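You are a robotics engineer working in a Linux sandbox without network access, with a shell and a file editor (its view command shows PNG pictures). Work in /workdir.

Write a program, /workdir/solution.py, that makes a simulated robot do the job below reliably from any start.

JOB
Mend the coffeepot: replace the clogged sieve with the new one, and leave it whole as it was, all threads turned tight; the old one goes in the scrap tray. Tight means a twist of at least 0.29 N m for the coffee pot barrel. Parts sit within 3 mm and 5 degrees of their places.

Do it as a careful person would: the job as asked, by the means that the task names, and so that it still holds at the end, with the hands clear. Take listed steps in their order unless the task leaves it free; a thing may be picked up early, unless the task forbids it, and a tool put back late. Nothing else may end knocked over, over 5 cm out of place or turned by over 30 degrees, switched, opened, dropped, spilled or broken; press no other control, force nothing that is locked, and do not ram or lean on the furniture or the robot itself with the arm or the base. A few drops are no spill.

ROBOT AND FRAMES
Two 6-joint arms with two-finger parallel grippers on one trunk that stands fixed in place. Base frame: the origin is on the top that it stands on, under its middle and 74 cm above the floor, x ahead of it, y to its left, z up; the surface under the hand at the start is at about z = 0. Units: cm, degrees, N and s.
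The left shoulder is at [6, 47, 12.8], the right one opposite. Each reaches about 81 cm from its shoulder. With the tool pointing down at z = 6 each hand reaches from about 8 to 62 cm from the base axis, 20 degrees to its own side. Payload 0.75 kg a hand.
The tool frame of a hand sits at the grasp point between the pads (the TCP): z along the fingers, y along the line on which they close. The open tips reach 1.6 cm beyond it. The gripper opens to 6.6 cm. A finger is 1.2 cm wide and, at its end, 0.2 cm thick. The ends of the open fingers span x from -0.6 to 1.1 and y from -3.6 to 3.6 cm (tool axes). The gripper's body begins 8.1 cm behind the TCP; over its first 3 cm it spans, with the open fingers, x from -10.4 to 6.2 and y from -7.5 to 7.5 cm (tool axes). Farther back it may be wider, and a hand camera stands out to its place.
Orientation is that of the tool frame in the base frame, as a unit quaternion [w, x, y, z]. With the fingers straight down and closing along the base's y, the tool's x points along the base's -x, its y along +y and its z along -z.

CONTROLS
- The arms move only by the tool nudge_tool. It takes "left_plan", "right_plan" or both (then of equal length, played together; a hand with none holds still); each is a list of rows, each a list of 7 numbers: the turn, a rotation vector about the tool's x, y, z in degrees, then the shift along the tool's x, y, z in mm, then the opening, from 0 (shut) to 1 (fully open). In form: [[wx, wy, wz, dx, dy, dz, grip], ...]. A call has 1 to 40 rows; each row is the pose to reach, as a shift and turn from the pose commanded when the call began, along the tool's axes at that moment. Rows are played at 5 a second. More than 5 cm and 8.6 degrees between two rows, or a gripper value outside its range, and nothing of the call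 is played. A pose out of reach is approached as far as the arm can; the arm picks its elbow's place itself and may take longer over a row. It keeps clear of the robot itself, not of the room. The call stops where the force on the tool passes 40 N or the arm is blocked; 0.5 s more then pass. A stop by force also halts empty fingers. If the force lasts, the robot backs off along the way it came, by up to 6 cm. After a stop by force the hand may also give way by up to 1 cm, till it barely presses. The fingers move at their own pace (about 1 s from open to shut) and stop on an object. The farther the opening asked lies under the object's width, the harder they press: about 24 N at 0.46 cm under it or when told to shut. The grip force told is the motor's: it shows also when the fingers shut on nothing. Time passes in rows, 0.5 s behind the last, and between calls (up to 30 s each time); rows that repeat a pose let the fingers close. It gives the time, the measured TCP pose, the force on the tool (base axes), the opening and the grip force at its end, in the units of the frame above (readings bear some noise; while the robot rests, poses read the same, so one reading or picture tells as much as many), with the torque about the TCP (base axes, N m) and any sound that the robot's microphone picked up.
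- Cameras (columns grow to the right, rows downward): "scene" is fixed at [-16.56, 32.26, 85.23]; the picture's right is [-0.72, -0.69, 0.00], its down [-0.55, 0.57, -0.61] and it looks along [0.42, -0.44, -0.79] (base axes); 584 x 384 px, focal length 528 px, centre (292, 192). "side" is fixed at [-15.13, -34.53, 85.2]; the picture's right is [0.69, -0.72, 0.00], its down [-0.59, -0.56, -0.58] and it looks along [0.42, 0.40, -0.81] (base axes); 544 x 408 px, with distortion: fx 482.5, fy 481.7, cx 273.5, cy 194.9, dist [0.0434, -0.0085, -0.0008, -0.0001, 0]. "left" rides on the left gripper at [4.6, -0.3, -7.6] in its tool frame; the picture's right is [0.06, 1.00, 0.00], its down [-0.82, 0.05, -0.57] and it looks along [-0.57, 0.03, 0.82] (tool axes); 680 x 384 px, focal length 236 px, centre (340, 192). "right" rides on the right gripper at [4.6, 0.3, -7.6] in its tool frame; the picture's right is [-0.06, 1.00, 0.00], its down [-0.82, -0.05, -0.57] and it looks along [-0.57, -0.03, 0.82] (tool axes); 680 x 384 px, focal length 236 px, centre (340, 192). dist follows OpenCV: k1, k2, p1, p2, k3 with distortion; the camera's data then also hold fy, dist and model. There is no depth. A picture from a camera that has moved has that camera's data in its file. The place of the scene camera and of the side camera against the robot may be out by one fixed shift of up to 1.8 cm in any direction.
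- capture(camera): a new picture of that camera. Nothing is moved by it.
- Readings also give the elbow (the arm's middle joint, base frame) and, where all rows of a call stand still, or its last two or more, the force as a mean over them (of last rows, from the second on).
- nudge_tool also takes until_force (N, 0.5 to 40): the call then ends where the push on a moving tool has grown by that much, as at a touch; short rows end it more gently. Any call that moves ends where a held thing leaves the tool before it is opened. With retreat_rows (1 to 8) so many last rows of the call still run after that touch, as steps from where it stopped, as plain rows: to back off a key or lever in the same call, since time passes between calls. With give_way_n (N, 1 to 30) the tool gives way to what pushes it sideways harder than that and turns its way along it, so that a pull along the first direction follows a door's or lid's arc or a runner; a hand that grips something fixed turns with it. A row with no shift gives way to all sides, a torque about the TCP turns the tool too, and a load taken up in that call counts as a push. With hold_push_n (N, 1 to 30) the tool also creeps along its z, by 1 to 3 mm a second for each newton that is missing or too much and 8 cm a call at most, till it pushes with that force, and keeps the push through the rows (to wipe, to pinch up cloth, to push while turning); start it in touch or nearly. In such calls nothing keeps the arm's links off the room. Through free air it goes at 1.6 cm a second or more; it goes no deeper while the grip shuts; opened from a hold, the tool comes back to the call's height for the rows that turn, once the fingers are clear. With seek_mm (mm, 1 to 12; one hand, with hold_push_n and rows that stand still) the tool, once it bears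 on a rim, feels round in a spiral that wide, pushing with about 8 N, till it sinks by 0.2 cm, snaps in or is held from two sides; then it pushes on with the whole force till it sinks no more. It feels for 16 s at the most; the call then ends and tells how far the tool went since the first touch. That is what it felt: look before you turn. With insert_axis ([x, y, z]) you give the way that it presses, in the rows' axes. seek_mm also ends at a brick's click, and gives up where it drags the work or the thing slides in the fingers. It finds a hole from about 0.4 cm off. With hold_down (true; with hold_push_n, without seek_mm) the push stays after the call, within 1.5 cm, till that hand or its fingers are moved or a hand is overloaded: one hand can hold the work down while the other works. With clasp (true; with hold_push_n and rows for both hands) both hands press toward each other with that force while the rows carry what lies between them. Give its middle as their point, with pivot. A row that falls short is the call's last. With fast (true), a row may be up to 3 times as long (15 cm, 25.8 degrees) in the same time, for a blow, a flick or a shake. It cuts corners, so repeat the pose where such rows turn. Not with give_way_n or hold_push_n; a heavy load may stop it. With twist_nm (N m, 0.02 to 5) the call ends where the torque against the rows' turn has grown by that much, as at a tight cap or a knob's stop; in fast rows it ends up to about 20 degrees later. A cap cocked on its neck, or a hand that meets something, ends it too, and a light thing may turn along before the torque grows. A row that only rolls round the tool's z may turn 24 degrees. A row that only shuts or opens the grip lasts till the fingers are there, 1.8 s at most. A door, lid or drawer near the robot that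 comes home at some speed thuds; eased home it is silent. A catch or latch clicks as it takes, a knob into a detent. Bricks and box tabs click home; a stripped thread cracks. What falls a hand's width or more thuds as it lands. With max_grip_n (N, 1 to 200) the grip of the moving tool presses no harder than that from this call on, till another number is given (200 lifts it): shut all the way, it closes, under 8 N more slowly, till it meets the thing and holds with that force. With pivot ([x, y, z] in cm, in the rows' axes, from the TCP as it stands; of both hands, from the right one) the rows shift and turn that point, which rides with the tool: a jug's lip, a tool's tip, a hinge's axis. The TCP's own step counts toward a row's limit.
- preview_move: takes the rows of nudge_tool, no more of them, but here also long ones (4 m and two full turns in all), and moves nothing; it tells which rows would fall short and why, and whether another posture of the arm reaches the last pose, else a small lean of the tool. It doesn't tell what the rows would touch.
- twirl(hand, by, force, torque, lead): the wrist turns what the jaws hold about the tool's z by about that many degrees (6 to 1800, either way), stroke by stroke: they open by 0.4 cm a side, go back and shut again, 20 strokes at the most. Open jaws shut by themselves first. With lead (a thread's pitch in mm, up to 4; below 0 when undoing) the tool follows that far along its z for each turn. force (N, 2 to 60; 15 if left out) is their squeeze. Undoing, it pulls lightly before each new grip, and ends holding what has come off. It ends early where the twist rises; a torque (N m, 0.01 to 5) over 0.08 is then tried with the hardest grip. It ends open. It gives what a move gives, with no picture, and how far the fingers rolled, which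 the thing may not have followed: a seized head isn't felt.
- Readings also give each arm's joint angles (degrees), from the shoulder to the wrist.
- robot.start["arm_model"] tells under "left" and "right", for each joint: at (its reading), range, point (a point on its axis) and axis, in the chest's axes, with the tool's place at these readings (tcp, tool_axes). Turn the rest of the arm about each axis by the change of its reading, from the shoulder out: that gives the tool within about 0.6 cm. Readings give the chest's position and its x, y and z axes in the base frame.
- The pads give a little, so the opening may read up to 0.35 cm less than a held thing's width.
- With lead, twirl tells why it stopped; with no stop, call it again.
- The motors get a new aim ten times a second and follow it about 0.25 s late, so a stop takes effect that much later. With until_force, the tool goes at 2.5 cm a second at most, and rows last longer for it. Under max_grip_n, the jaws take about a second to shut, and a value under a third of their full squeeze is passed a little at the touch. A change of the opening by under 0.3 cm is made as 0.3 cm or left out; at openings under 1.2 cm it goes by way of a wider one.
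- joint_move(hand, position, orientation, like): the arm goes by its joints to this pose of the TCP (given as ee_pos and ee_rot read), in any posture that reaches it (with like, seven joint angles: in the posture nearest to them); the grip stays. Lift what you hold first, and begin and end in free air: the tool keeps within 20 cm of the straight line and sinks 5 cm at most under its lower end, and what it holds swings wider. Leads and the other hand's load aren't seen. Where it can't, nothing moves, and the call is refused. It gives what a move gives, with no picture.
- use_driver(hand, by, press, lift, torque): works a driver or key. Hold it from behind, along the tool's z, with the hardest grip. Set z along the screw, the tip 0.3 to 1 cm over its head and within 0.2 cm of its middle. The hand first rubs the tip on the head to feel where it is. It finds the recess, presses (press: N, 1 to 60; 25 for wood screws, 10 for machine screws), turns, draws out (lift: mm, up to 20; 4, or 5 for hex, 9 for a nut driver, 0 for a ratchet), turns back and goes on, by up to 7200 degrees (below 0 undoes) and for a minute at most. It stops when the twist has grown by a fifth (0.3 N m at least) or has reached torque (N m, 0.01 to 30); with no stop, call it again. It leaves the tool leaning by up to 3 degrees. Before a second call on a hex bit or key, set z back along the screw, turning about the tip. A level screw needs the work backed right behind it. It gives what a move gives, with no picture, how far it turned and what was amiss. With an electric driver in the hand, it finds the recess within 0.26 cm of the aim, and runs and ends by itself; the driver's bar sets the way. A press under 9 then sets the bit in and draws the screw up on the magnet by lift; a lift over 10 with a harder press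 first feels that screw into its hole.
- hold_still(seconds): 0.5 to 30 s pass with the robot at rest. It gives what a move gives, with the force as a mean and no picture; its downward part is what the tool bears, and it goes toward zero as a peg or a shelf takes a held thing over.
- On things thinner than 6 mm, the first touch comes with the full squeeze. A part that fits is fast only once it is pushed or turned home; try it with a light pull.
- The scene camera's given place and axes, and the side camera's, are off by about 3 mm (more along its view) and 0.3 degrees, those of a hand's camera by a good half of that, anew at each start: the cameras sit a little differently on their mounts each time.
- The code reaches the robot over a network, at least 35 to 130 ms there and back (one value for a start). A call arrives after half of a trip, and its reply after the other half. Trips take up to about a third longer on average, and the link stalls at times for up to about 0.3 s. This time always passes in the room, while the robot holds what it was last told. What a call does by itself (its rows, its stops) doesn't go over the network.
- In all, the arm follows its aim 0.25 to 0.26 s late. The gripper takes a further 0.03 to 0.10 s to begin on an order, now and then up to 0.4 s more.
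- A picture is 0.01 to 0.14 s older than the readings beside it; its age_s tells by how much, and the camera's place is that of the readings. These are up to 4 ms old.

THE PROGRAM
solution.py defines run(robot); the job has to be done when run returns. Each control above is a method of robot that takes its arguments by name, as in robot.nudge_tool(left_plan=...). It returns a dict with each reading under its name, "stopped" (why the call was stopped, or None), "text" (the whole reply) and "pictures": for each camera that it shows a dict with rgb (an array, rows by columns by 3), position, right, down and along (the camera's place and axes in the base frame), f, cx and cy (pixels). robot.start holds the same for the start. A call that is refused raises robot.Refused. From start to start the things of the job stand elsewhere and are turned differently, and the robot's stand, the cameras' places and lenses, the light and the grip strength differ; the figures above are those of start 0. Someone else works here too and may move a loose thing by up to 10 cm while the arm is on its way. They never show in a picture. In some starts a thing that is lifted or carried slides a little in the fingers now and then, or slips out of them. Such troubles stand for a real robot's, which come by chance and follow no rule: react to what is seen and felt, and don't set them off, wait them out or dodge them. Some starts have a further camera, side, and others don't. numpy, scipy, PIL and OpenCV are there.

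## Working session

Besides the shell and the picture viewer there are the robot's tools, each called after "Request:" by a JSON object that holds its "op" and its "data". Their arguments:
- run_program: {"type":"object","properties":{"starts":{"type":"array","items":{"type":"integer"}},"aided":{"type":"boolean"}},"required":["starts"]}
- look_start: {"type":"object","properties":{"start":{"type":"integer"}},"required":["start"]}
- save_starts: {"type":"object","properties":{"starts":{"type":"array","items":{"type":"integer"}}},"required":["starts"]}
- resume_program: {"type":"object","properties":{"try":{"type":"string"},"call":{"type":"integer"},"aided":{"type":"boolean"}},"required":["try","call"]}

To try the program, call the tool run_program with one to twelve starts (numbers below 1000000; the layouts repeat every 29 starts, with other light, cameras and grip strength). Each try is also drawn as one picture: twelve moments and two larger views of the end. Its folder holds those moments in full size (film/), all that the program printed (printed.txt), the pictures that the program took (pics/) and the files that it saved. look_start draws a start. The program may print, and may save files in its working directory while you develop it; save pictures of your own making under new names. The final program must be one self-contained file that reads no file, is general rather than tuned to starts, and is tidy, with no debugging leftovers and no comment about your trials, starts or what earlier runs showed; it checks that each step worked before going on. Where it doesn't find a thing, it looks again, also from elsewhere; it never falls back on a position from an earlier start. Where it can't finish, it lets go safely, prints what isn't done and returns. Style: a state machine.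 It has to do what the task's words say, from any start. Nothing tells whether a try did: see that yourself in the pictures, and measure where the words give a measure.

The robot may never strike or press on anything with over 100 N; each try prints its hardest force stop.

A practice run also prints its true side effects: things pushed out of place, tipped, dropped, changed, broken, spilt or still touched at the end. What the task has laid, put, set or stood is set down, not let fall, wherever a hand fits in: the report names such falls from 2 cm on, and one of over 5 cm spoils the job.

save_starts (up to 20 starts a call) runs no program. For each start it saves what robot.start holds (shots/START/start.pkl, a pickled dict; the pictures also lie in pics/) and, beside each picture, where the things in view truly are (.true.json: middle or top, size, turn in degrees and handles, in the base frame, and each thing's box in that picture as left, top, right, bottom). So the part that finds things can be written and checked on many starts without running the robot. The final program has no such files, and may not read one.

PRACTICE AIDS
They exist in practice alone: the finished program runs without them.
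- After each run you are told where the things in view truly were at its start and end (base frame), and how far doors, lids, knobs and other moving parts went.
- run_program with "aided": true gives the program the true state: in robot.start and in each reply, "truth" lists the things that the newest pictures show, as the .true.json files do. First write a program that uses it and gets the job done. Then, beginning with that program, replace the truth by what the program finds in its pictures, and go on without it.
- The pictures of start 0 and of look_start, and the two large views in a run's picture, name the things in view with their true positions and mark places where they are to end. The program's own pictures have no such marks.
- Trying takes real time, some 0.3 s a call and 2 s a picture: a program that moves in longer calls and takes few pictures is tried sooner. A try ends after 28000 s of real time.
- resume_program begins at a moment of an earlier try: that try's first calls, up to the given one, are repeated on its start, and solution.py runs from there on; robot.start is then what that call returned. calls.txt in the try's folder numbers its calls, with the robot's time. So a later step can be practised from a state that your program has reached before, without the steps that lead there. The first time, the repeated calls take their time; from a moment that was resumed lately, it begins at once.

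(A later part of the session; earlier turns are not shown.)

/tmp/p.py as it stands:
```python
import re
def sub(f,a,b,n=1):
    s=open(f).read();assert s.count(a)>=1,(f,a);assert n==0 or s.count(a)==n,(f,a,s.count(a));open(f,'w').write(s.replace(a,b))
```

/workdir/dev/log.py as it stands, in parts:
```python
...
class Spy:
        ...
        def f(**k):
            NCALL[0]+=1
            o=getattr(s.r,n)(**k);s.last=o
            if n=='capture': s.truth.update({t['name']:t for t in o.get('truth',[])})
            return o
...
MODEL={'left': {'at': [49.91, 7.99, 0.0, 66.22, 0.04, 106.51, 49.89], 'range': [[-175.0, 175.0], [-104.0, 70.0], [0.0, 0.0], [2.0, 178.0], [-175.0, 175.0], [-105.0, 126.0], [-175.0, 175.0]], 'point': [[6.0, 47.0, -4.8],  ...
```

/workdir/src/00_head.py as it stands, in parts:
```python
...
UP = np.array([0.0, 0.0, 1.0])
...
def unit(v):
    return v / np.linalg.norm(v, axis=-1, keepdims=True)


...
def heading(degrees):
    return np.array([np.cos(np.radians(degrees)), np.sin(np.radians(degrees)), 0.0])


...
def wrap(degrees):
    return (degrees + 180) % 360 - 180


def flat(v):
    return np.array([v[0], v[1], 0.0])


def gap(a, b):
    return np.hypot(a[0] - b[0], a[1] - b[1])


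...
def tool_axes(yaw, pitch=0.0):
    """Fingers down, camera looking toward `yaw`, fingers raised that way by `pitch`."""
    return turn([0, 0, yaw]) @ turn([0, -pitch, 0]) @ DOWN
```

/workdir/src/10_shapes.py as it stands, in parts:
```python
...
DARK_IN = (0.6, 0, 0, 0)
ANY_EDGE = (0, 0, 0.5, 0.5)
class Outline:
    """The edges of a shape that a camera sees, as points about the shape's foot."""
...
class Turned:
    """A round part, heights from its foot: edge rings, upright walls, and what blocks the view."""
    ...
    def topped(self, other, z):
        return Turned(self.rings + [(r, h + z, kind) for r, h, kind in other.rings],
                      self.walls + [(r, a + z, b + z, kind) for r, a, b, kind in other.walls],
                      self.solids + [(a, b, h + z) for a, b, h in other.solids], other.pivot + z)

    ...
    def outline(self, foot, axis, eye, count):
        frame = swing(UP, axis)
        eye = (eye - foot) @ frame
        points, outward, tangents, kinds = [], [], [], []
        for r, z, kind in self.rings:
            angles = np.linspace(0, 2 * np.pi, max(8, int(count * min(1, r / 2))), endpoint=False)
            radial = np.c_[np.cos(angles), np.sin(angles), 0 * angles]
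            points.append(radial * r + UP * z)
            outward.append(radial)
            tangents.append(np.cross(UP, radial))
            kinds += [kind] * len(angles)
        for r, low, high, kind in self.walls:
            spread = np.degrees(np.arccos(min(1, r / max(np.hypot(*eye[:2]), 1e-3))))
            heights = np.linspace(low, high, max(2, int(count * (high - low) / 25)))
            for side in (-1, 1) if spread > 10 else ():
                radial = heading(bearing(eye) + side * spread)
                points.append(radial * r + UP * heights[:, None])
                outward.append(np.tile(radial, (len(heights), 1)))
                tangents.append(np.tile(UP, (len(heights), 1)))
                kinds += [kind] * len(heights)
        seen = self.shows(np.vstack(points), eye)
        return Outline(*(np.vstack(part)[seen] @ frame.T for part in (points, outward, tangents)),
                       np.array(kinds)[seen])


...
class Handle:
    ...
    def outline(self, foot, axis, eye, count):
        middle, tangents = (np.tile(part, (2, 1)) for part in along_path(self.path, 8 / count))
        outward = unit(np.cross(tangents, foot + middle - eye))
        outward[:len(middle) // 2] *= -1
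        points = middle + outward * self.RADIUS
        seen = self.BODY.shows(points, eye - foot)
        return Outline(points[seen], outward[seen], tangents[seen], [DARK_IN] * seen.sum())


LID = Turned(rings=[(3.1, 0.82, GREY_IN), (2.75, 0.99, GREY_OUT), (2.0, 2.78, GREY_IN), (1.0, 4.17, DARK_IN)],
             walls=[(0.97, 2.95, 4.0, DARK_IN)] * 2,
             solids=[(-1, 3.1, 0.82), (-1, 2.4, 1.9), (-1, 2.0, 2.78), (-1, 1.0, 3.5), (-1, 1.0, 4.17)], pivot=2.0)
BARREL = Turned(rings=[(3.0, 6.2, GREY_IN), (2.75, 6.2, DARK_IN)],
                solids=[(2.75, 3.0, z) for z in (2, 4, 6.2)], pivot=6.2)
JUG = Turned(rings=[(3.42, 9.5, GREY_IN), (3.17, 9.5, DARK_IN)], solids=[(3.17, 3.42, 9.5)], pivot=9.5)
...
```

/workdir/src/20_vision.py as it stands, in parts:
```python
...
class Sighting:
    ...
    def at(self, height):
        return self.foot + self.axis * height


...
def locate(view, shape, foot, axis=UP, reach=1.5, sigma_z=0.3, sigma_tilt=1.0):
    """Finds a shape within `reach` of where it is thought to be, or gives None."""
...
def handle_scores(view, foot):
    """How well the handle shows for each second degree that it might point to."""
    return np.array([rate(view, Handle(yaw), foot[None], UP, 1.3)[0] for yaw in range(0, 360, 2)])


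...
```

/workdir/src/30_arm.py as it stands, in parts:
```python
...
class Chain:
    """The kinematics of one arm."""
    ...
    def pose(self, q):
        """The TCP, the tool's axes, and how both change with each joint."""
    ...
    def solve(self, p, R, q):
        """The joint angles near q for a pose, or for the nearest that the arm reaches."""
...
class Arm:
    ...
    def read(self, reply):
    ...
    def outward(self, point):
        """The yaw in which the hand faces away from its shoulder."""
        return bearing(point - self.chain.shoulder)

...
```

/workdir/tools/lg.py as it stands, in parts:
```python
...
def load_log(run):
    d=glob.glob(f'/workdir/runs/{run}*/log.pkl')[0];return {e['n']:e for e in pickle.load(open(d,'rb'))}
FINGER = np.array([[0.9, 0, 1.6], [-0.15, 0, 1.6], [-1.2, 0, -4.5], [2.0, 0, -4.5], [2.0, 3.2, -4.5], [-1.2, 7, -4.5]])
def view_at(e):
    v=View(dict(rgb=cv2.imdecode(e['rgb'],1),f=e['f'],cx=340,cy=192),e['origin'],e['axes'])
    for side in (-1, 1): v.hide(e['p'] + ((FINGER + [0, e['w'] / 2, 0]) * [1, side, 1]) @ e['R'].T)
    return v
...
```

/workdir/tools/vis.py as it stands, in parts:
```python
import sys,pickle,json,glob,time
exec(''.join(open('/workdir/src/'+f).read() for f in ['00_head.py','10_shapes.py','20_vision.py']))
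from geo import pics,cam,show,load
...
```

View /tmp/a.png

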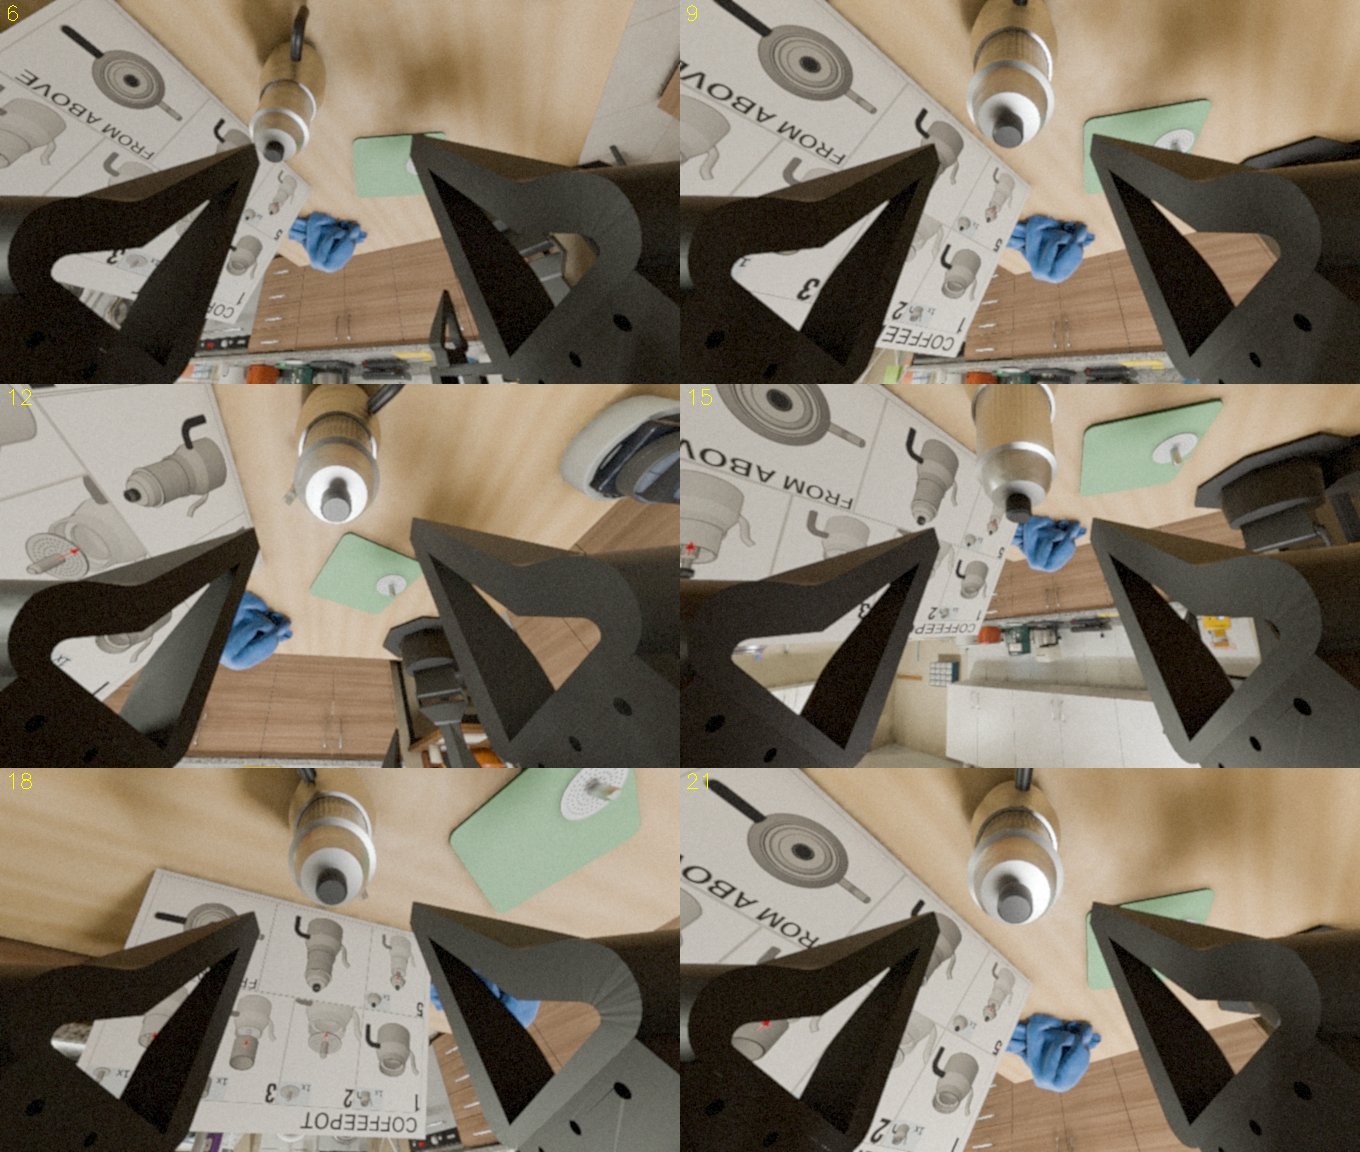

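```bash
cd /workdir && sed -i 's#runs/{run}\*/log.pkl#runs/{run}/log.pkl#' tools/lg.py && sed -i 's#/workdir/runs/$1\*/out.txt#$(ls /workdir/runs/$1/out.txt 2>/dev/null || ls /workdir/runs/$1*/out.txt)#' o && W=190 ./o 032_start9 '' 'new tam lid bar' | awk '/STATE SCRAP_SIEVE/{f=1} f' | sed -n '14,75p'; ./py tools/lg.py fit 032_start10 51 54 75 167
```

```text
236 r go<pass_over 350s [ 11.97 -32.59  23.21] z [19.4 46.2] q7 -5 F [ 1.6  2.6 -1.2] Tz -0.04 w 6.57 0.1   
237 r go<pass_over 352s [ 11.41 -31.81  13.08] z [18.  46.5] q7 -27 F [1.9 3.1 5.9] Tz 0.08 w 6.57 0.0   ["right hand out of reach, approached as far as the arm can: row 6 (row 6: the arm wo
239 PIC r jug[23.6,1.7,4.8] y-113 t0 old[23.7,2.0,9.9] y-113 t0
   -> pot [22.74  1.88  0.  ] handle -112.0 tray [ 19. -16.   0.]
240 r go<pass_over 356s [ 16.85 -35.95  22.48] z [34.4 34.9] q7 -1 F [-3.2 -2.8 -8.7] Tz 0.01 w 6.57 0.0   
241 r go<pass_over 365s [24.2   1.   26.85] z [15.4 29.5] q7 -4 F [ -2.8  -6.9 -12.8] Tz -0.05 w 6.57 0.0   
242 r go<pass_over 367s [24.15  2.78 21.31] z [ 4.2 -0.6] q7 -3 F [ -5.4 -17.3 -15.8] Tz 0.03 w 6.57 0.1   
243 r go<pass_over 368s [24.89  4.23 19.19] z [6.6 7. ] q7 -3 F [ 4.3 13.8 11. ] Tz -0.05 w 6.57 0.0   
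245 PIC r jug[23.6,1.7,4.8] y-113 t0 old[23.7,2.0,9.9] y-113 t0
    fit JUG [23.2   2.42  0.35] ax [-0.2 -0.9] top [23.16  2.27  9.85] sc 0.46 d [0.42 0.4  0.35] 3.0
    dq [ 0.02 -0.26 -0.37  1.28  1.85  2.79] -> [23.21  2.46  0.25] [-0.3 -0.9]
246 r grip<close_on 371s [24.99  4.3  19.04] z [6.9 7.2] q7 -3 F [ 3.8 13.1 10.3] Tz 0.03 w 2.97 0.0   
247 r go<settle 373s [25.4   4.47 15.1 ] z [6.  5.5] q7 -3 F [ 5.3 15.   9.2] Tz -0.02 w 2.97 0.1   
248 r trim<settle 374s [24.92  4.07 14.76] z [4.3 3.8] q7 -3 F [-2.7 -5.9 -2.7] Tz -0.01 w 2.97 0.0   ['right hand out of reach, approached as far as the arm can: row 3 (row 3: joint 4, 5 at
249 r trim<settle 375s [24.93  4.06 14.67] z [4.2 3.6] q7 -3 F [-2.8 -8.  -3.6] Tz 0.01 w 2.97 0.0   ['right hand out of reach, approached as far as the arm can: row 1 (row 1: joint 4, 5 at 
250 r trim<settle 376s [24.8   4.12 14.3 ] z [3.9 2.8] q7 -3 F [-2.9 -7.4 -3.7] Tz 0.03 w 2.97 0.0   ['right hand out of reach, approached as far as the arm can: row 1 (row 1: joint 4, 5 at 
251 r trim<settle 376s [24.65  4.16 14.18] z [3.8 2.5] q7 -3 F [ -3.8 -10.6  -6. ] Tz 0.05 w 2.97 0.1   ['right hand out of reach, approached as far as the arm can: row 1 (row 1: joint 4, 5 
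252 r trim<settle 377s [24.61  4.18 13.91] z [3.6 1.9] q7 -3 F [ -3.4 -12.5  -7.9] Tz 0.03 w 2.97 0.1   ['right hand out of reach, approached as far as the arm can: row 1 (row 1: joint 4, 5 
253 r trim<settle 378s [24.54  4.19 13.76] z [3.3 1.5] q7 -3 F [ -3.9 -12.8  -8.5] Tz -0.06 w 2.97 0.1   ['right hand out of reach, approached as far as the arm can: row 1 (row 1: joint 4, 5
255 PIC r jug[23.6,1.7,4.8] y-113 t0 old[23.7,2.0,9.9] y-113 t0
    fit JUG [22.71  2.38  0.53] ax [ 2.8 -0.5] top [23.18  2.3  10.02] sc 0.55 d [ 0.01 -0.01  0.52] 1.0
256 r trim<descend 380s [24.58  4.17 13.52] z [3.2 0.9] q7 -4 F [ -5.  -13.9 -10.1] Tz 0.02 w 2.97 0.0   ['right hand out of reach, approached as far as the arm can: row 1 (row 1: joint 4, 5
257 r trim<descend 381s [24.58  4.16 13.51] z [3.2 0.9] q7 -4 F [ 0.8 -0.1 -2.4] Tz 0.06 w 2.97 0.1   ['right hand out of reach, approached as far as the arm can: row 1 (row 1: joint 4, 5 at
258 r trim<descend 382s [24.57  4.14 13.53] z [3.2 0.8] q7 -4 F [1.9 5.8 0.9] Tz 0.03 w 2.97 0.1   ['right hand out of reach, approached as far as the arm can: row 1 (row 1: joint 4, 5 at it
259 r trim<descend 383s [24.58  4.13 13.65] z [3.2 1.1] q7 -4 F [ 3.8 11.5  3.7] Tz 0.03 w 2.97 0.1   ['right hand out of reach, approached as far as the arm can: row 1 (row 1: joint 4, 5 at
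260 r trim<descend 384s [24.59  4.11 13.56] z [3.3 0.8] q7 -4 F [ -2.9 -10.1  -6.6] Tz 0.01 w 2.97 0.0   ['right hand out of reach, approached as far as the arm can: row 1 (row 1: joint 4, 5
261 r trim<descend 384s [24.59  4.1  13.56] z [3.3 0.7] q7 -4 F [-1.1 -2.9 -2.2] Tz 0.03 w 2.97 0.1   ['right hand out of reach, approached as far as the arm can: row 1 (row 1: joint 4, 5 at
262 r trim<descend 385s [24.64  4.08 13.55] z [3.4 0.6] q7 -4 F [-1.7 -5.7 -3.4] Tz 0.03 w 2.97 0.0   ['right hand out of reach, approached as far as the arm can: row 1 (row 1: joint 4, 5 at
263 r go<close_on 391s [23.45 -0.55 47.31] z [45.3 29.7] q7 26 F [1.5 5.7 8.5] Tz 0.04 w 2.97 0.1   ['right hand out of reach, approached as far as the arm can: row 24 (row 24: joint 2 at it
!!!! SCRAP_SIEVE call 263 Trouble('the fingers do not pass the clogged sieve')
!!!! truth jug[23.6,1.7,4.8] y-113 t0 old[23.7,2.0,9.9] y-113 t0
!!!! truth jug[23.6,1.7,4.8] y-113 t0 old[23.7,2.0,9.9] y-113 t0
While trying to put the clogged sieve in the scrap tray: the fingers do not pass the clogged sieve.
#### STATE SCRAP_SIEVE call 265
== take_off ['clogged sieve'] call 265 engaged 0
== find_tray [] call 265 engaged 0
266 r go<pass_over 397s [  7.94 -15.94  32.62] z [17.2 54. ] q7 -22 F [-3.7  9.4 -3. ] Tz -0.43 w 2.97 0.1   ['right hand out of reach, approached as far as the arm can: row 20 (row 20: join
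267 r go<pass_over 399s [  6.46 -23.22  34.81] z [19.7 52.9] q7 -64 F [2.2 2.9 5.3] Tz 0.27 w 2.97 0.0   ['right hand out of reach, approached as far as the arm can: row 7 (row 7: joint 2 at
268 r go<pass_over 402s [ 13.98 -33.93  43.04] z [40.9 21.9] q7 -55 F [ 3.7 -2.6 -2.6] Tz 0.24 w 2.97 0.0   ['right hand out of reach, approached as far as the arm can: row 10 (row 10: joint
270 PIC r jug[23.6,1.7,4.8] y-113 t0 old[23.7,2.0,9.9] y-113 t0
271 r go<pass_over 411s [ 16.27 -57.45  24.63] z [ 42.2 -24.1] q7 -21 F [-4.1 -4.  -8.4] Tz 0.02 w 2.97 0.0   
273 PIC r jug[23.6,1.7,4.8] y-113 t0 old[23.7,2.0,9.9] y-113 t0
274 r go<pass_over 417s [ 17.44 -52.64  44.07] z [44.9  5.4] q7 -65 F [ 2.3  4.1 -2.7] Tz -0.12 w 2.97 0.0   ['right hand out of reach, approached as far as the arm can: row 21 (row 21: join
275 r go<pass_over 421s [ 21.6  -42.51  38.14] z [49.5 28.3] q7 -44 F [ 0.3 -4.  -9.1] Tz 0.02 w 2.97 0.0   
276 r go<pass_over 428s [ 20.04 -48.59  16.06] z [31.7  9.5] q7 14 F [-14.3   2.7   5.4] Tz 1.25 w 2.97 0.0   ['right hand out of reach, approached as far as the arm can: row 27 (row 27: joi
278 PIC r jug[23.6,1.7,4.8] y-113 t0 old[23.7,2.0,9.9] y-113 t0
279 r go<pass_over 430s [ 20.19 -48.96  16.13] z [32.7  8.6] q7 12 F [-16.7   2.6   3.1] Tz 1.79 w 2.97 0.1   ['right hand out of reach, approached as far as the arm can: row 1 (row 1: joint
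280 r go<pass_over 433s [ 18.07 -41.47  16.15] z [44.7 22.5] q7 -32 F [ 0.1 -0.8  6.4] Tz -0.03 w 2.97 0.1   ['right hand out of reach, approached as far as the arm can: row 10 (row 10: join
281 r go<pass_over 435s [ 13.02 -33.68  12.75] z [20.7 38.9] q7 -42 F [-7.2 -7.7  3.8] Tz 0.02 w 2.97 0.1   ["right hand out of reach, approached as far as the arm can: row 7 (row 7: the arm
282 r go<pass_over 436s [ 13.21 -33.81  12.5 ] z [21.  38.2] q7 -43 F [-6.2 -5.9  1.3] Tz -0.06 w 2.97 0.1   ["right hand out of reach, approached as far as the arm can: row 1 (row 1: the ar
284 PIC r jug[23.6,1.7,4.8] y-113 t0 old[23.7,2.0,9.9] y-113 t0
285 r go<pass_over 439s [ 13.06 -34.09  23.84] z [21.2 38.1] q7 -40 F [-4.  -2.8 -8.3] Tz -0.05 w 2.97 0.1   
286 r go<pass_over 443s [ 25.3  -10.23  23.74] z [-0.1 -0.5] q7 -3 F [-6.6 -9.6 -6.2] Tz 0.06 w 2.97 0.0   
288 PIC r jug[23.6,1.7,4.8] y-113 t0 old[23.7,2.0,9.9] y-113 t0
289 r go<pass_over 446s [15.49 -9.88 24.1 ] z [-0.1 -0.1] q7 -2 F [ 2.7 10.7  2.1] Tz 0.02 w 2.97 0.2   
291 PIC r jug[23.6,1.7,4.8] y-113 t0 old[23.7,2.0,9.9] y-113 t0
292 r go<pass_over 449s [ 19.91 -13.54  24.16] z [-0.   0.1] q7 -3 F [ 5.1 10.8  5.4] Tz -0.02 w 2.97 0.2   
294 PIC r jug[23.6,1.7,4.8] y-113 t0 old[23.7,2.0,9.9] y-113 t0
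   -> pot [23.18  2.3   0.  ] handle -112.0 tray [ 18.8 -16.4   0. ]
295 r go<pass_over 453s [23.47  2.26 22.69] z [ 0.1 -0.3] q7 -3 F [ -6.5 -17.3  -7.7] Tz 0.03 w 2.97 0.1   
296 r go<pass_over 454s [23.08  2.44 17.72] z [-0.6 -0.8] q7 -3 F [ 6.6 22.3  5.3] Tz 0.02 w 2.97 0.1   
298 PIC r jug[23.6,1.7,4.8] y-113 t0 old[23.7,2.0,9.9] y-113 t0
```

View /tmp/a.png

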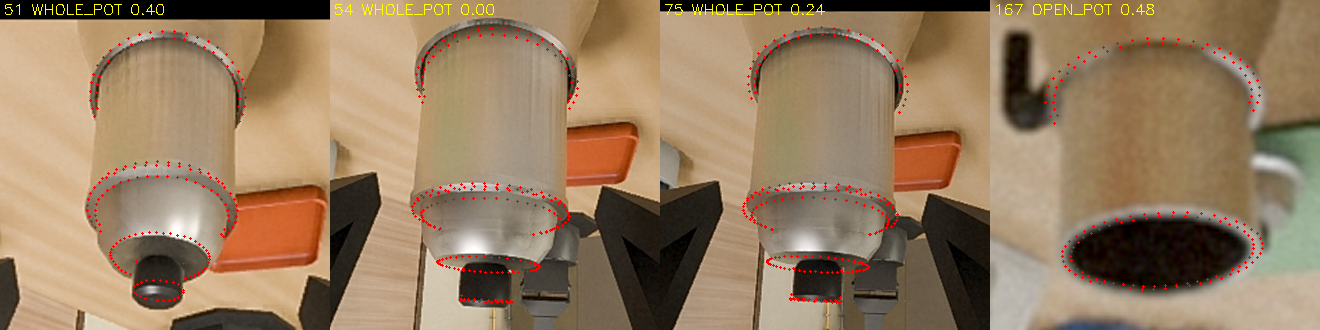

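```bash
cd /workdir && cat > tools/t5.py <<'E'
from lg import *
import collections,os
rng=np.random.default_rng(0)
class T2(Turned):
    graze=0.35
    def outline(s,foot,axis,eye,count):
        e=eye-foot;keep=[r for r in s.rings if abs(e[2]-r[1])>s.graze*np.hypot(e[0],e[1])]
        return Turned(keep,s.walls,s.solids,s.pivot).outline(foot,axis,eye,count)
def variant(graze,barrel,extra=()):
    bar=Turned(BARREL.rings,[(3.0,1.5,5.8,ANY_EDGE)]*barrel,BARREL.solids,6.2)
    w=JUG.topped(bar,8.6).topped(LID,14.2);t=T2(w.rings+list(extra),w.walls,w.solids,w.pivot);t.graze=graze;return t
V={'base':variant(0,0),'g.35':variant(.35,0),'g.45':variant(.45,0),'g.35b':variant(.35,1),'g.45b':variant(.45,1),'g.45b2':variant(.45,2)}
S=collections.defaultdict(list)
for run in sorted(d for d in os.listdir('/workdir/runs') if d[:3] in('030','031','032')):
    L=load_log(run)
    for n,e in L.items():
        for name,foot,axis,k,rf,ra,sc,free in e['fits']:
            if name!='WHOLE_POT' or k.get('reach',0)!=1 or e['R'][2,2]<-.8: continue
            v=view_at(e);ff=foot+heading(rng.uniform(0,360))*rng.uniform(3,10)
            for nm,sh in V.items():
                r=locate(v,sh,foot,UP,reach=1,sigma_z=.4,sigma_tilt=2.5) ;f=locate(v,sh,ff,UP,reach=1,sigma_z=.4,sigma_tilt=2.5)
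                S[nm].append((r.score if r else 0,((r.at(12.7)-foot)@e['R'][:,1]) if r else 0,((r.at(12.7)-foot)@unit(flat(e['R'][:,2]))) if r else 0,f.score if f else 0))
for k,x in S.items():
    x=np.array(x);print(k,len(x),'true',np.percentile(x[:,0],[0,10,50]),'side',x[:,1].mean().round(2),x[:,1].std().round(2),'along',x[:,2].mean().round(2),x[:,2].std().round(2),'false',np.sort(x[:,3])[-3:])
E
time ./py tools/t5.py; for r in 032_start1 032_start7 032_start6; do ./o $r '' 'jug new old bar' | grep -B4 -m1 '^!!!! [A-Z]' | grep PIC;  ./o $r '' 'jug new old bar' | grep -B12 -m1 '^!!!! [A-Z]' | grep -m1 PIC; done
```

```text
base 28 true [0.   0.28 0.32] side 0.05 0.1 along -0.19 0.12 false [0. 0. 0.]
g.35 28 true [0.33 0.39 0.49] side 0.01 0.1 along -0.02 0.13 false [0.   0.24 0.44]
g.45 28 true [0.4  0.43 0.52] side 0.01 0.1 along 0.0 0.12 false [0.24 0.38 0.49]
g.35b 28 true [0.38 0.41 0.52] side 0.02 0.1 along -0.07 0.1 false [0.   0.   0.37]
g.45b 28 true [0.41 0.42 0.53] side 0.01 0.1 along -0.07 0.1 false [0. 0. 0.]
g.45b2 28 true [0.42 0.44 0.55] side 0.02 0.1 along -0.1 0.09 false [0.   0.   0.26]
476 PIC l tam[22.9,0.2,12.5] y-122 t0 lid[28.7,8.5,2.3] y-103 t0
471 PIC l tam[22.9,0.2,12.5] y-122 t0 lid[32.4,15.2,2.3] y-101 t0
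469 PIC l tam[22.2,0.4,12.6] y-122 t0 lid[26.5,24.6,3.1] y-105 t0
464 PIC l tam[22.2,0.4,12.6] y-122 t0 lid[27.3,18.3,3.1] y-103 t0
418 PIC l tam[13.1,10.4,4.0] y-96 t0 lid[25.2,19.1,3.1] y-72 t0
413 PIC l tam[11.6,15.6,4.0] y-96 t0 lid[25.2,19.1,3.1] y-72 t0
real	0m28.237s
user	0m27.262s
sys	0m1.075s
```

```bash
cd /workdir && for d in runs/032*; do echo $(basename $d) $(grep -A2 "^== measure_held" $d/out.txt | grep -v '^--' | awk '/^==/{n=substr($3,3,3)} /NONE/{printf "NONE "} /in hand/{sub(/.*in hand/,"");gsub(/ +/," ");gsub(/\[ /,"[");gsub(/ \]/,"]"); printf "%s%s ",n,$0}'); done
```

```text
032_start1 lid [0.34 -0.02 5.03] [1.4 0.1] tam [0.51 -0.01 7.33] [0.4 -0.1] bar [-0.09 -0.02 5.29] [0.3 0.2] clo [0.27 -0.01 3.52] [-0.9 -1.1] new [0.32 0.07 3.48] [0.6 0.8] new [0.37 0.06 3.44] [-0. 1.1] bar [-0.09 0.02 5.83] [0.2 -0.1] bar [-0.07 -0.01 5.79] [0.1 0.5] tam [0.22 -0.01 7.79] [0.6 -0.1] tam [0.21 0.08 7.9] [0.4 -0.5] lid [0.27 0.02 5.26] [0.7 -0.1] lid [0.1 -0.01 5.12] [4.1 0.5]
032_start10 lid [0.47 0.03 4.78] [0.3 -0.2] tam [0.38 0.03 7.86] [-0.1 -0.2]
032_start11 lid [0.4 0. 5.] [0.5 0.2] tam [0.38 -0.05 7.55] [-1. 0.7] bar [-0.19 0.01 5.38] [-0. -0.3] clo [0.23 0.03 3.17] [-1.5 -1.4] new [0.23 0. 3.18] [-1.9 -0.1] new [0.07 -0.08 3.41] [-1.8 1.] bar [-0.09 -0.01 5.65] [0.6 0.1] bar [-0.07 -0.02 5.6] [0.9 0.8] tam [0.2 -0.03 7.77] [0.3 -0.1] tam [0.19 0.03 7.79] [0.3 -0.7] lid [0.36 0.01 5.1] [0.4 0.1] lid [0.24 -0. 5.09] [2.6 0.3]
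032_start5 lid [0.33 0.03 4.85] [0.8 -0.2] tam [0.46 0.01 7.57] [-0.3 -0.2] bar [-0.19 0.02 5.46] [0.2 0.] clo [0.59 0.17 3.47] [-1.1 3.2] new [0.39 -0.01 2.92] [-1.3 -0.2] new [0.38 0.03 2.96] [-1.1 0.9] bar [-0. 0. 5.41] [0. 0.2] bar [-0. 0.01 5.41] [0.3 0.8] tam [0.19 -0.01 7.66] [0.1 0.] tam [0.18 0.04 7.68] [0.2 -0.4] lid [0.4 0. 5.34] [-0.6 0.3] lid [0.37 0.04 5.4] [-0.2 -0.4]
032_start6 lid [0.23 0.03 4.77] [2.2 -0.3] tam [0.38 0.04 7.75] [0.1 0.1] bar [0.04 0.06 5.28] [-0.3 -0.6] clo [-0. -0.01 3.49] [-0.6 -0.3] new [0.18 0.05 3.37] [0.5 -1.3] new [0.01 -0.01 3.57] [-0.7 -1.5] bar [0.22 0.05 5.78] [-1. -0.1] bar [0.12 0.04 5.94] [-2.8 0.1] tam [0.26 -0.04 7.55] [0.4 0.2] tam [0.25 0.02 7.66] [-0.1 -0.2] lid [0.34 0.01 5.21] [-0.3 -0.1] lid [0.33 0.06 5.27] [-0.3 -0.9]
032_start7 lid [0.3 0.04 5.06] [1.4 -0.4] tam [0.79 0.02 7.88] [-1.2 0.1] bar [0.04 0.07 5.44] [0.6 -0.8] clo [0.21 -0. 3.55] [-0.7 -0.5] new [0.35 0.1 3.05] [-0.5 0.6] new [0.41 0.07 3.01] [-0.1 -1.3] bar [-0.06 0.04 5.62] [-0. -0.3] bar [-0.06 0.05 5.63] [0.4 0.5] tam [0.37 -0.03 8.14] [-0.2 0.] tam [0.36 0.03 8.19] [-0.1 -0.6] lid [0.17 0.02 4.94] [2.1 -0.] lid [0.18 0. 5.12] [0.9 0.5]
032_start8 lid [0.28 0.02 5.05] [1. -0.1] tam [0.46 0.02 7.55] [0.6 -0.1] bar [0.05 0.07 5.57] [0. -0.6] clo [0.15 -0.01 3.22] [-2.3 -0.5] new [0.33 0.07 3.2] [0.6 -2.4] new [0.36 0.05 3.13] [0.2 -1.1] bar [-0.07 0. 5.67] [-0. 0.3] bar [-0.06 0. 5.66] [-0. 0.6] tam [0.27 -0.01 7.94] [0. 0.2] tam [0.27 0.04 7.91] [0.2 -0.2] lid [0.42 0.05 4.75] [-0.1 -0.4] lid [0.41 0.07 4.81] [-0.2 -0.8]
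032_start9 lid [0.2 0.03 5.04] [1.9 -0.3] tam [0.33 0.02 7.5] [-0.3 -0.1] bar [-0.16 0.08 5.49] [-0.2 -0.9] clo [0.06 -0.01 3.65] [-1.5 -2.] new [0.07 0.06 3.41] [1.1 -2.1] new [0.08 0.08 3.33] [1.5 -1.3] bar [-0.13 0.03 5.7] [0.1 -0.2] bar [-0.11 0.05 5.72] [0.3 0.5] tam [0.4 -0.02 7.7] [0.3 0.2] tam [0.4 0.04 7.73] [0.3 -0.3] lid [0.48 0.02 4.78] [-0.9 0.2] lid [0.36 0.01 4.77] [1.3 0.4]
```

```bash
cd /workdir && cat > /tmp/e.py <<'E'
exec(open('/tmp/p.py').read())
S,V,A,J=['/workdir/src/'+f for f in('10_shapes.py','20_vision.py','30_arm.py','40_job.py')]
sub(S,"""        for r, z, kind in self.rings:
            angles""","""        for r, z, kind in self.rings:
            if abs(eye[2] - z) < 0.45 * np.hypot(*eye[:2]) and self.walls:
                continue
            angles""")
sub(S,"""(2.75, 6.2, DARK_IN)],
""","""(2.75, 6.2, DARK_IN)], walls=[(3.0, 1.5, 5.8, ANY_EDGE)],
""")
sub(S,"""        return Outline(points[seen], outward[seen], tangents[seen], [DARK_IN] * seen.sum())""",
"""        return Outline(points, outward, tangents, np.outer(seen, DARK_IN))""")
E
python3 /tmp/e.py; cat > tools/reg.py <<'E'
# refit all logged sightings with the present code and compare
from lg import *
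import collections,os
S=collections.defaultdict(list)
for run in sorted(d for d in os.listdir('/workdir/runs') if d[:3] in sys.argv[1].split(',')):
    L=load_log(run)
    for n,e in L.items():
        for name,foot,axis,k,rf,ra,sc,free in e['fits']:
            if name not in sys.argv[2].split(',') or k.get('reach',0)>3 or sc==0: continue
            v=view_at(e);v.free=np.unpackbits(free)[:v.free.size].reshape(v.free.shape);sh=globals()[name]
            r=locate(v,sh,foot,axis,**k)
            if r is None: print('lost',run,n,name,sc);continue
            d=r.at(sh.pivot)-rf-ra*sh.pivot;S[name].append((sc,r.score,gap(d,0*d),d[2]))
for k,x in S.items():
    x=np.array(x);print(k,len(x),'old',np.percentile(x[:,0],[0,10,50]),'new',np.percentile(x[:,1],[0,10,50]),'xy shift',np.percentile(x[:,2],[50,90,100]),'dz',np.percentile(x[:,3],[5,50,95]))
E
(./py tools/reg.py 032 WHOLE_POT,OPEN_POT,LID,SIEVE,LONE_BARREL > /tmp/r1.txt &) ; cat > tools/t4.py <<'E'
from lg import *
import os
for run in sorted(d for d in os.listdir('/workdir/runs') if d[:3] in('030','031','032')):
    L=load_log(run);out=[];tot={'left':0,'right':0};yaw=None
    for n,e in L.items():
        if n>50: break
        f=[f for f in e['fits'] if f[0]=='WHOLE_POT' and f[6]>0]
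        if not f: continue
        T={t['name']:t for t in e['truth']};yaw=T['coffee pot jug']['yaw']
        s=handle_scores(view_at(e),f[0][4]);d=np.abs(wrap(np.arange(0,360,2)-yaw));tot[e['side']]+=s
        out.append('%d/%d'%(100*s[d<10].max(),100*s[d>20].max()))
    tot['both']=tot['left']+tot['right']
    print(run,yaw,' '.join(out),'|',' '.join('%s %.2f/%.2f e%d'%(k[0],s[d<10].max(),s[d>20].max(),wrap(2*s.argmax()-yaw)) for k,s in tot.items()))
E
./py tools/t4.py; sleep 45; cat /tmp/r1.txt
```

```text
030_start0 -59.0 91/5 50/3 0/8 0/2 61/9 38/3 0/17 0/12 32/10 0/0 19/17 | l 0.33/0.25 e-3 r 2.41/0.01 e-3 b 2.74/0.01 e-3
031_start1 -129.0 14/11 11/9 52/16 0/4 3/8 43/7 32/9 38/10 55/13 50/10 5/7 51/24 | l 1.64/0.05 e1 r 0.64/0.07 e1 b 2.29/-0.03 e1
031_start2 -100.0 7/3 0/11 7/6 0/0 29/8 31/1 11/18 7/3 44/3 21/0 0/4 45/14 | l 1.30/0.27 e0 r 0.49/-0.00 e0 b 1.79/0.10 e0
031_start3 -85.0 14/7 20/10 7/4 0/1 58/6 60/2 6/8 0/15 55/3 0/2 1/8 | l 0.63/0.07 e1 r 1.30/0.03 e-1 b 1.82/-0.11 e-1
031_start4 -93.0 0/5 0/8 6/6 0/1 39/5 26/8 5/10 0/6 60/6 0/9 3/9 12/25 | l 0.51/0.21 e3 r 0.56/0.04 e-1 b 0.81/-0.04 e-1
031_start5 -153.0 44/13 21/3 62/16 0/15 0/4 74/30 69/12 64/7 48/13 45/6 40/7 | l 2.09/0.16 e-3 r 1.20/0.29 e3 b 2.22/-0.08 e-1
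031_start6 -72.0 0/4 44/13 7/4 0/16 59/3 74/28 0/10 0/5 38/2 0/4 4/20 | l 0.34/0.07 e-2 r 1.71/0.54 e0 b 1.99/0.55 e0
032_start1 -129.0 20/13 11/8 45/12 0/2 0/7 44/9 30/11 39/11 58/6 53/10 5/7 54/16 | l 1.76/0.07 e1 r 0.54/0.07 e1 b 2.29/-0.03 e1
032_start10 -131.0 70/3 1/7 31/12 0/2 4/7 18/7 58/5 62/6 50/7 57/0 24/7 67/7 | l 3.06/0.09 e-1 r 0.72/0.11 e1 b 3.06/-0.02 e-1
032_start11 -118.0 41/3 1/4 32/5 0/1 26/4 39/9 49/1 52/6 60/7 67/2 4/8 52/8 65/4 | l 2.82/0.07 e-2 r 0.80/-0.01 e0 b 3.61/-0.10 e-2
032_start5 -153.0 47/8 21/2 62/15 0/14 0/5 74/28 66/12 64/7 42/9 45/3 41/5 | l 2.08/0.15 e-3 r 1.22/0.19 e3 b 2.12/-0.04 e-1
032_start6 -72.0 0/5 42/15 20/3 0/19 67/6 78/30 0/4 0/4 34/2 0/4 5/17 | l 0.31/0.02 e-2 r 1.77/0.53 e-2 b 2.08/0.53 e-2
032_start7 -124.0 62/2 0/13 46/6 0/1 20/2 0/8 53/11 51/4 52/6 71/1 8/13 57/19 | l 1.97/0.02 e2 r 0.51/0.01 e0 b 2.29/-0.16 e2
032_start8 -110.0 0/11 0/6 14/2 0/2 49/26 45/4 30/12 28/5 68/6 49/7 0/5 | l 1.53/0.03 e2 r 0.91/0.26 e-2 b 2.19/0.11 e0
032_start9 -114.0 63/1 0/10 14/4 0/2 10/16 0/8 47/7 50/8 55/4 59/2 4/8 57/26 | l 2.58/0.15 e0 r 0.83/0.02 e-2 b 3.14/0.13 e0
WHOLE_POT 142 old [0.24 0.37 0.54] new [0.34 0.44 0.56] xy shift [0.   0.13 0.41] dz [-0.18  0.    0.01]
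SIEVE 43 old [0.23 0.48 0.65] new [0.23 0.48 0.65] xy shift [0. 0. 0.] dz [-0.  0.  0.]
LID 38 old [0.37 0.42 0.5 ] new [0.37 0.42 0.5 ] xy shift [0. 0. 0.] dz [-0.  0.  0.]
OPEN_POT 110 old [0.41 0.48 0.62] new [0.32 0.45 0.61] xy shift [0.   0.04 1.25] dz [-0.02  0.    0.62]
LONE_BARREL 35 old [0.37 0.39 0.47] new [0.37 0.39 0.47] xy shift [0. 0. 0.] dz [-0.  0.  0.]
```

```bash
cd /workdir && for d in runs/032_start{1,5,6,7,8,9,11}; do echo $(basename $d); grep '<carry_pot' $d/out.txt | awk '/grip/&&/w 5/{f=1} f{print} /grip/&&/w 6/{f=0}' | sed 's/<carry_pot//; s/Tz.*w/w/' | grep -v 'w 6' | cut -c1-110; done | head -70
```

```text
032_start1
58 l grip 82s [19.82  2.2  12.97] z [  9.4 -39.4] q7 -17 F [-1.8  8.9  1. ] w 5.8 32.7   
59 l go 84s [20.04  2.43 13.62] z [  9.7 -38.5] q7 -13 F [  0.3  -2.4 -11.7] w 5.8 32.5   
60 l go 85s [22.48  1.69 14.65] z [ 14.1 -38.3] q7 3 F [-3.   9.5 -4.8] w 5.8 32.8   
61 l go 88s [22.87  1.6  13.08] z [ 14.9 -38.1] q7 7 F [-0.2  0.1  3.7] w 5.8 33.1   
541 l grip 723s [23.45  1.11 12.98] z [ 16.3 -37.3] q7 15 F [-2.3  6.8  1.6] w 5.76 33.0   
542 l go 725s [23.31  1.33 13.61] z [ 15.8 -36.2] q7 12 F [  0.   -2.6 -12.5] w 5.76 33.2   
543 l go 727s [19.55  2.1  14.43] z [ 12.2 -38.6] q7 4 F [  3.6 -12.   -6.1] w 5.76 32.3   
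544 l go 730s [19.86  2.11 13.03] z [ 12.5 -39. ] q7 5 F [-0.8 -0.7  2.3] w 5.76 32.3   
032_start5
60 l grip 84s [26.09  0.18 13.03] z [  5.1 -40.3] q7 -55 F [-5.5  8.8 -0.3] w 5.86 29.5   
61 l go 86s [25.86  0.24 13.63] z [  4.5 -39.4] q7 -51 F [  0.1  -1.  -10.7] w 5.86 28.5   
62 l go 89s [22.86  1.88 14.38] z [ 25.8 -31.2] q7 58 F [-0.6  7.7 -5.8] w 5.86 28.7   
63 l go 91s [22.65  1.83 13.1 ] z [ 26.  -31.4] q7 62 F [ 0.4 -0.2  2.2] w 5.86 28.2   
511 l grip 683s [23.55  1.11 13.04] z [ 24.3 -32.7] q7 54 F [-1.8  4.5  2.3] w 5.83 28.9   
512 l go 685s [23.51  1.33 13.85] z [ 24.1 -31.8] q7 49 F [ 0.3 -6.3 -7.7] w 5.83 28.9   
513 l go 687s [26.04 -0.25 14.54] z [  3.3 -40.5] q7 -56 F [-6.1  7.3 -4.9] w 5.83 28.8   
514 l go 689s [25.86 -0.28 13.06] z [  3.2 -40.5] q7 -60 F [1.3 0.6 3.4] w 5.83 28.6   
032_start6
60 l grip 87s [32.24 -4.26 13.02] z [ 23.2 -33.3] q7 24 F [-3.2  9.4  0.7] w 5.82 32.5   
61 l go 89s [32.06 -4.34 13.44] z [ 22.7 -32.5] q7 22 F [ 0.5 -3.  -7.8] w 5.82 33.2   
62 l go 92s [22.64  1.79 14.45] z [ 13.4 -38.3] q7 -5 F [  4.8 -10.8  -5.3] w 5.82 33.1   
63 l go 95s [22.45  1.67 13.15] z [ 13.2 -38.7] q7 -6 F [ 0.2 -1.7  2.9] w 5.82 32.8   
536 l grip 744s [22.9   1.65 12.98] z [  9.2 -39.1] q7 -31 F [-2.5  6.8  0.3] w 5.8 32.7   
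537 l go 746s [22.86  1.8  13.68] z [  9.4 -38.6] q7 -27 F [  1.2  -3.5 -11. ] w 5.8 32.5   
538 l go 750s [32.28 -4.06 14.51] z [ 18.4 -36.2] q7 -1 F [-5.5 11.3 -6.3] w 5.8 33.2   
539 l go 753s [32.19 -4.38 12.95] z [ 18.9 -35.8] q7 2 F [0.6 0.3 3.8] w 5.8 33.3   
032_start7
62 l grip 88s [32.89  2.67 13.08] z [ 20.9 -34.6] q7 2 F [-1.7  5.   1.7] w 5.86 32.4   
63 l go 90s [32.77  2.85 13.74] z [ 20.9 -33.8] q7 4 F [  1.    0.7 -11.2] w 5.89 32.9   
64 l go 94s [22.76  1.89 14.71] z [ 21.1 -34.8] q7 42 F [  4.2 -10.5  -5.7] w 5.86 32.2   
65 l go 97s [22.67  1.56 14.61] z [ 21.8 -36.1] q7 49 F [-1.7  3.6 13.4] w 5.91 33.1   
540 l grip 732s [22.99  0.76 12.9 ] z [ 14.2 -38. ] q7 4 F [-0.2  5.2  1.7] w 5.86 32.6   
541 l go 734s [22.82  0.88 13.72] z [ 13.3 -37.7] q7 -0 F [ 0.5 -4.9 -8.1] w 5.86 33.2   
542 l go 738s [32.89  2.32 14.28] z [ 13.6 -38.1] q7 -34 F [-7.5  8.3 -4.5] w 5.86 32.8   
543 l go 740s [33.01  2.25 12.95] z [ 14.1 -38.2] q7 -37 F [ 1.1 -0.9  2.8] w 5.86 32.7   
032_start8
64 l grip 89s [37.22 -3.91 13.07] z [ 21.3 -34.7] q7 1 F [-6.3  8.9  0.1] w 5.81 33.0   
65 l go 91s [37.33 -3.77 13.56] z [ 20.8 -33.7] q7 2 F [ -1.3   2.1 -10. ] w 5.81 32.9   
66 l go 96s [22.83  1.77 14.56] z [ 21.1 -34.7] q7 41 F [  5.5 -12.3  -6.7] w 5.81 32.8   
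67 l go 99s [22.75  1.53 13.22] z [ 21.3 -34.9] q7 47 F [-0.7 -0.5  1.1] w 5.81 32.7   
539 l grip 748s [22.96  1.39 13.13] z [ 14.9 -37.8] q7 6 F [-2.2  6.3  1.7] w 5.81 32.8   
540 l go 750s [22.91  1.47 13.82] z [ 14.3 -36.8] q7 4 F [ 2.1 -6.9 -8.3] w 5.81 32.9   
541 l go 755s [37.24 -3.99 14.57] z [ 13.2 -38.3] q7 -30 F [-9.   9.7 -5.4] w 5.81 32.4   
542 l go 757s [37.19 -4.12 13.09] z [ 13.1 -38.4] q7 -33 F [ 1.  -0.9  2.1] w 5.81 32.7   
032_start9
59 l grip 87s [27.9   5.   13.05] z [ 18.9 -36. ] q7 1 F [-4.9 10.2 -0.9] w 5.81 33.4   
60 l go 89s [27.78  5.17 13.88] z [ 17.6 -35.4] q7 -4 F [ -1.   -1.2 -10. ] w 5.81 32.9   
61 l go 92s [22.94  1.59 14.73] z [ 19.2 -35.8] q7 29 F [-1.1 11.  -5.3] w 5.81 33.0   
62 l go 94s [22.89  1.6  13.08] z [ 19.1 -36.1] q7 34 F [ 0.7 -2.3  2.9] w 5.81 33.3   
587 l grip 848s [23.4   1.95 13.07] z [ 15.7 -37.7] q7 8 F [-2.7  7.1  0.6] w 5.81 32.9   
588 l go 850s [23.37  2.18 13.68] z [ 15.4 -36.2] q7 7 F [  1.5   0.4 -11.9] w 5.81 33.0   
589 l go 852s [27.81  4.56 14.72] z [ 12.7 -38.7] q7 -34 F [ -1.1  -1.9 -10.7] w 5.81 32.2   
590 l go 856s [28.    4.6  13.21] z [ 13.1 -38.9] q7 -39 F [ 1.6 -0.7  1.5] w 5.81 33.0   
032_start11
56 l grip 79s [30.17 -1.56 13.1 ] z [ 18.2 -36.6] q7 -1 F [-3.9  9.5  0.3] w 5.81 32.7   
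57 l go 81s [30.01 -1.49 13.74] z [ 17.4 -35.8] q7 -2 F [ -0.7  -1.6 -10.2] w 5.81 32.7   
58 l go 84s [22.76  1.76 14.65] z [ 18.2 -36.3] q7 24 F [  3.7 -10.8  -4.1] w 5.81 32.9   
59 l go 87s [22.78  1.58 13.12] z [ 18.2 -36.5] q7 28 F [-0.6 -2.2  1.5] w 5.81 33.1   
513 l grip 687s [23.71  1.31 13.14] z [ 15.1 -37.8] q7 2 F [-3.4  6.6  0.2] w 5.81 32.5   
514 l go 689s [23.3   1.42 13.96] z [ 14.1 -37.1] q7 -0 F [  0.   -1.6 -10. ] w 5.81 32.6   
515 l go 692s [30.1  -1.82 14.62] z [ 13.8 -38.4] q7 -22 F [-6.5  8.7 -5. ] w 5.81 32.5   
516 l go 694s [30.12 -2.01 13.2 ] z [ 13.7 -38.2] q7 -24 F [ 0.6 -2.4  2.5] w 5.81 32.4   
```

```bash
cd /workdir && cat > tools/t6.py <<'E'
from lg import *
exec(open('/workdir/src/30_arm.py').read())
exec([l for l in open('/workdir/dev/log.py') if l.startswith('MODEL')][0])
c=Chain(MODEL['right'],np.array([0,0,12.8]))
def posture(p,R,q): return min((c.solve(p,R,np.r_[q[:3],0,b,0]) for b in (60,-60)),key=lambda q:abs(q[3]))
for pot in ([22.5,2,0],[20,0,0],[25,4,0]):
  pot=np.array(pot,float)
  for h in (-80,-90,-105,-120,-130):
    Rl=tool_axes(h+180,30);pl=pot+heading(h)*6+UP*6-Rl[:,2]*19
    R=tool_axes(h+180,58);p=pot+heading(h)*7.1+UP*6.3
    q0=posture(pl,Rl,c.rest);q1=posture(p-R[:,2]*7,R,q0);q2=c.solve(p,R,q1)
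    path=[c.pose(q0+(q1-q0)*s)[0] for s in np.linspace(0,1,21)]
    sp=np.array([20,-27,26.]);q3=posture(sp,tool_axes(55),q1)
    path2=np.array([c.pose(q1+(q3-q1)*s)[0] for s in np.linspace(0,1,21)])
    print(pot[:2],h,q0.round(),q1.round(),q2.round(),'min r %.1f'%min(gap(x,pot) for x in path),'out: min r %.1f min z %.1f'%(min(gap(x,pot) for x in path2),path2[:,2].min()))
E
./py tools/t6.py
```

```text
[22.5  2. ] -80 [ 49.  -7. 104.  25.  66. -58.] [  42.    5.  131.   86.   46. -125.] [  51.   15.  125.   98.   40. -132.] min r 12.1 out: min r 12.6 min z 10.0
[22.5  2. ] -90 [ 55. -13. 110.  19.  59. -42.] [ 49.  -2. 140. -78. -35.  50.] [ 57.  12. 131. -62. -32.  38.] min r 12.8 out: min r 13.0 min z 10.0
[22.5  2. ] -105 [ 68. -18. 114.   4.  54.  -9.] [ 66.  -7. 146. -24. -18.  18.] [ 68.   9. 136. -14. -23.  10.] min r 12.3 out: min r 13.0 min z 10.0
[22.5  2. ] -120 [ 82. -16. 113. -13.  56.  27.] [ 86.  -5. 144.  59. -26. -42.] [ 81.  10. 134.  42. -27. -27.] min r 12.7 out: min r 12.2 min z 10.0
[22.5  2. ] -130 [ 90. -12. 109. -21.  61.  47.] [ 96.   0. 138.  83. -38. -52.] [ 88.  13. 130.  68. -34. -42.] min r 12.8 out: min r 12.0 min z 10.0
[20.  0.] -80 [ 50. -13. 110.  25.  65. -57.] [  42.   -0.  138.   88.   46. -128.] [  52.   11.  132.  103.   40. -137.] min r 12.0 out: min r 12.4 min z 10.0
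[20.  0.] -90 [ 57. -19. 115.  18.  59. -39.] [ 51.  -7. 146. -75. -34.  48.] [ 59.   8. 138. -56. -32.  33.] min r 12.8 out: min r 13.0 min z 10.0
[20.  0.] -105 [ 72. -23. 119.   2.  54.  -4.] [ 71. -12. 151. -11. -18.   9.] [ 72.   5. 142.  -6. -25.   4.] min r 11.9 out: min r 12.8 min z 10.0
[20.  0.] -120 [ 87. -20. 117. -16.  58.  32.] [ 93.  -8. 148.  67. -30. -45.] [ 86.   7. 139.  47. -30. -29.] min r 12.7 out: min r 11.9 min z 10.0
[20.  0.] -130 [ 95. -15. 112. -23.  63.  52.] [102.  -2. 141.  87. -42. -52.] [ 93.  10. 134.  71. -38. -41.] min r 12.9 out: min r 11.9 min z 10.0
[25.  4.] -80 [ 48.  -2.  98.  25.  67. -59.] [  42.    9.  125.   84.   47. -122.] [  50.   20.  118.   94.   41. -128.] min r 12.1 out: min r 12.8 min z 10.0
[25.  4.] -90 [ 53.  -7. 104.  20.  60. -43.] [ 48.   3. 133. -81. -35.  53.] [ 55.  16. 125. -68. -32.  44.] min r 12.8 out: min r 13.0 min z 10.0
[25.  4.] -105 [ 65. -12. 109.   6.  54. -13.] [ 63.  -2. 140. -34. -19.  26.] [ 65.  13. 130. -23. -22.  16.] min r 12.5 out: min r 13.0 min z 10.0
[25.  4.] -120 [ 78. -12. 108. -11.  55.  22.] [ 81.  -1. 139.  52. -22. -39.] [ 77.  13. 129.  38. -24. -26.] min r 12.6 out: min r 12.6 min z 10.0
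[25.  4.] -130 [ 85.  -8. 105. -20.  59.  42.] [ 91.   3. 134.  79. -34. -53.] [ 84.  16. 125.  66. -31. -43.] min r 12.7 out: min r 12.2 min z 10.0
```

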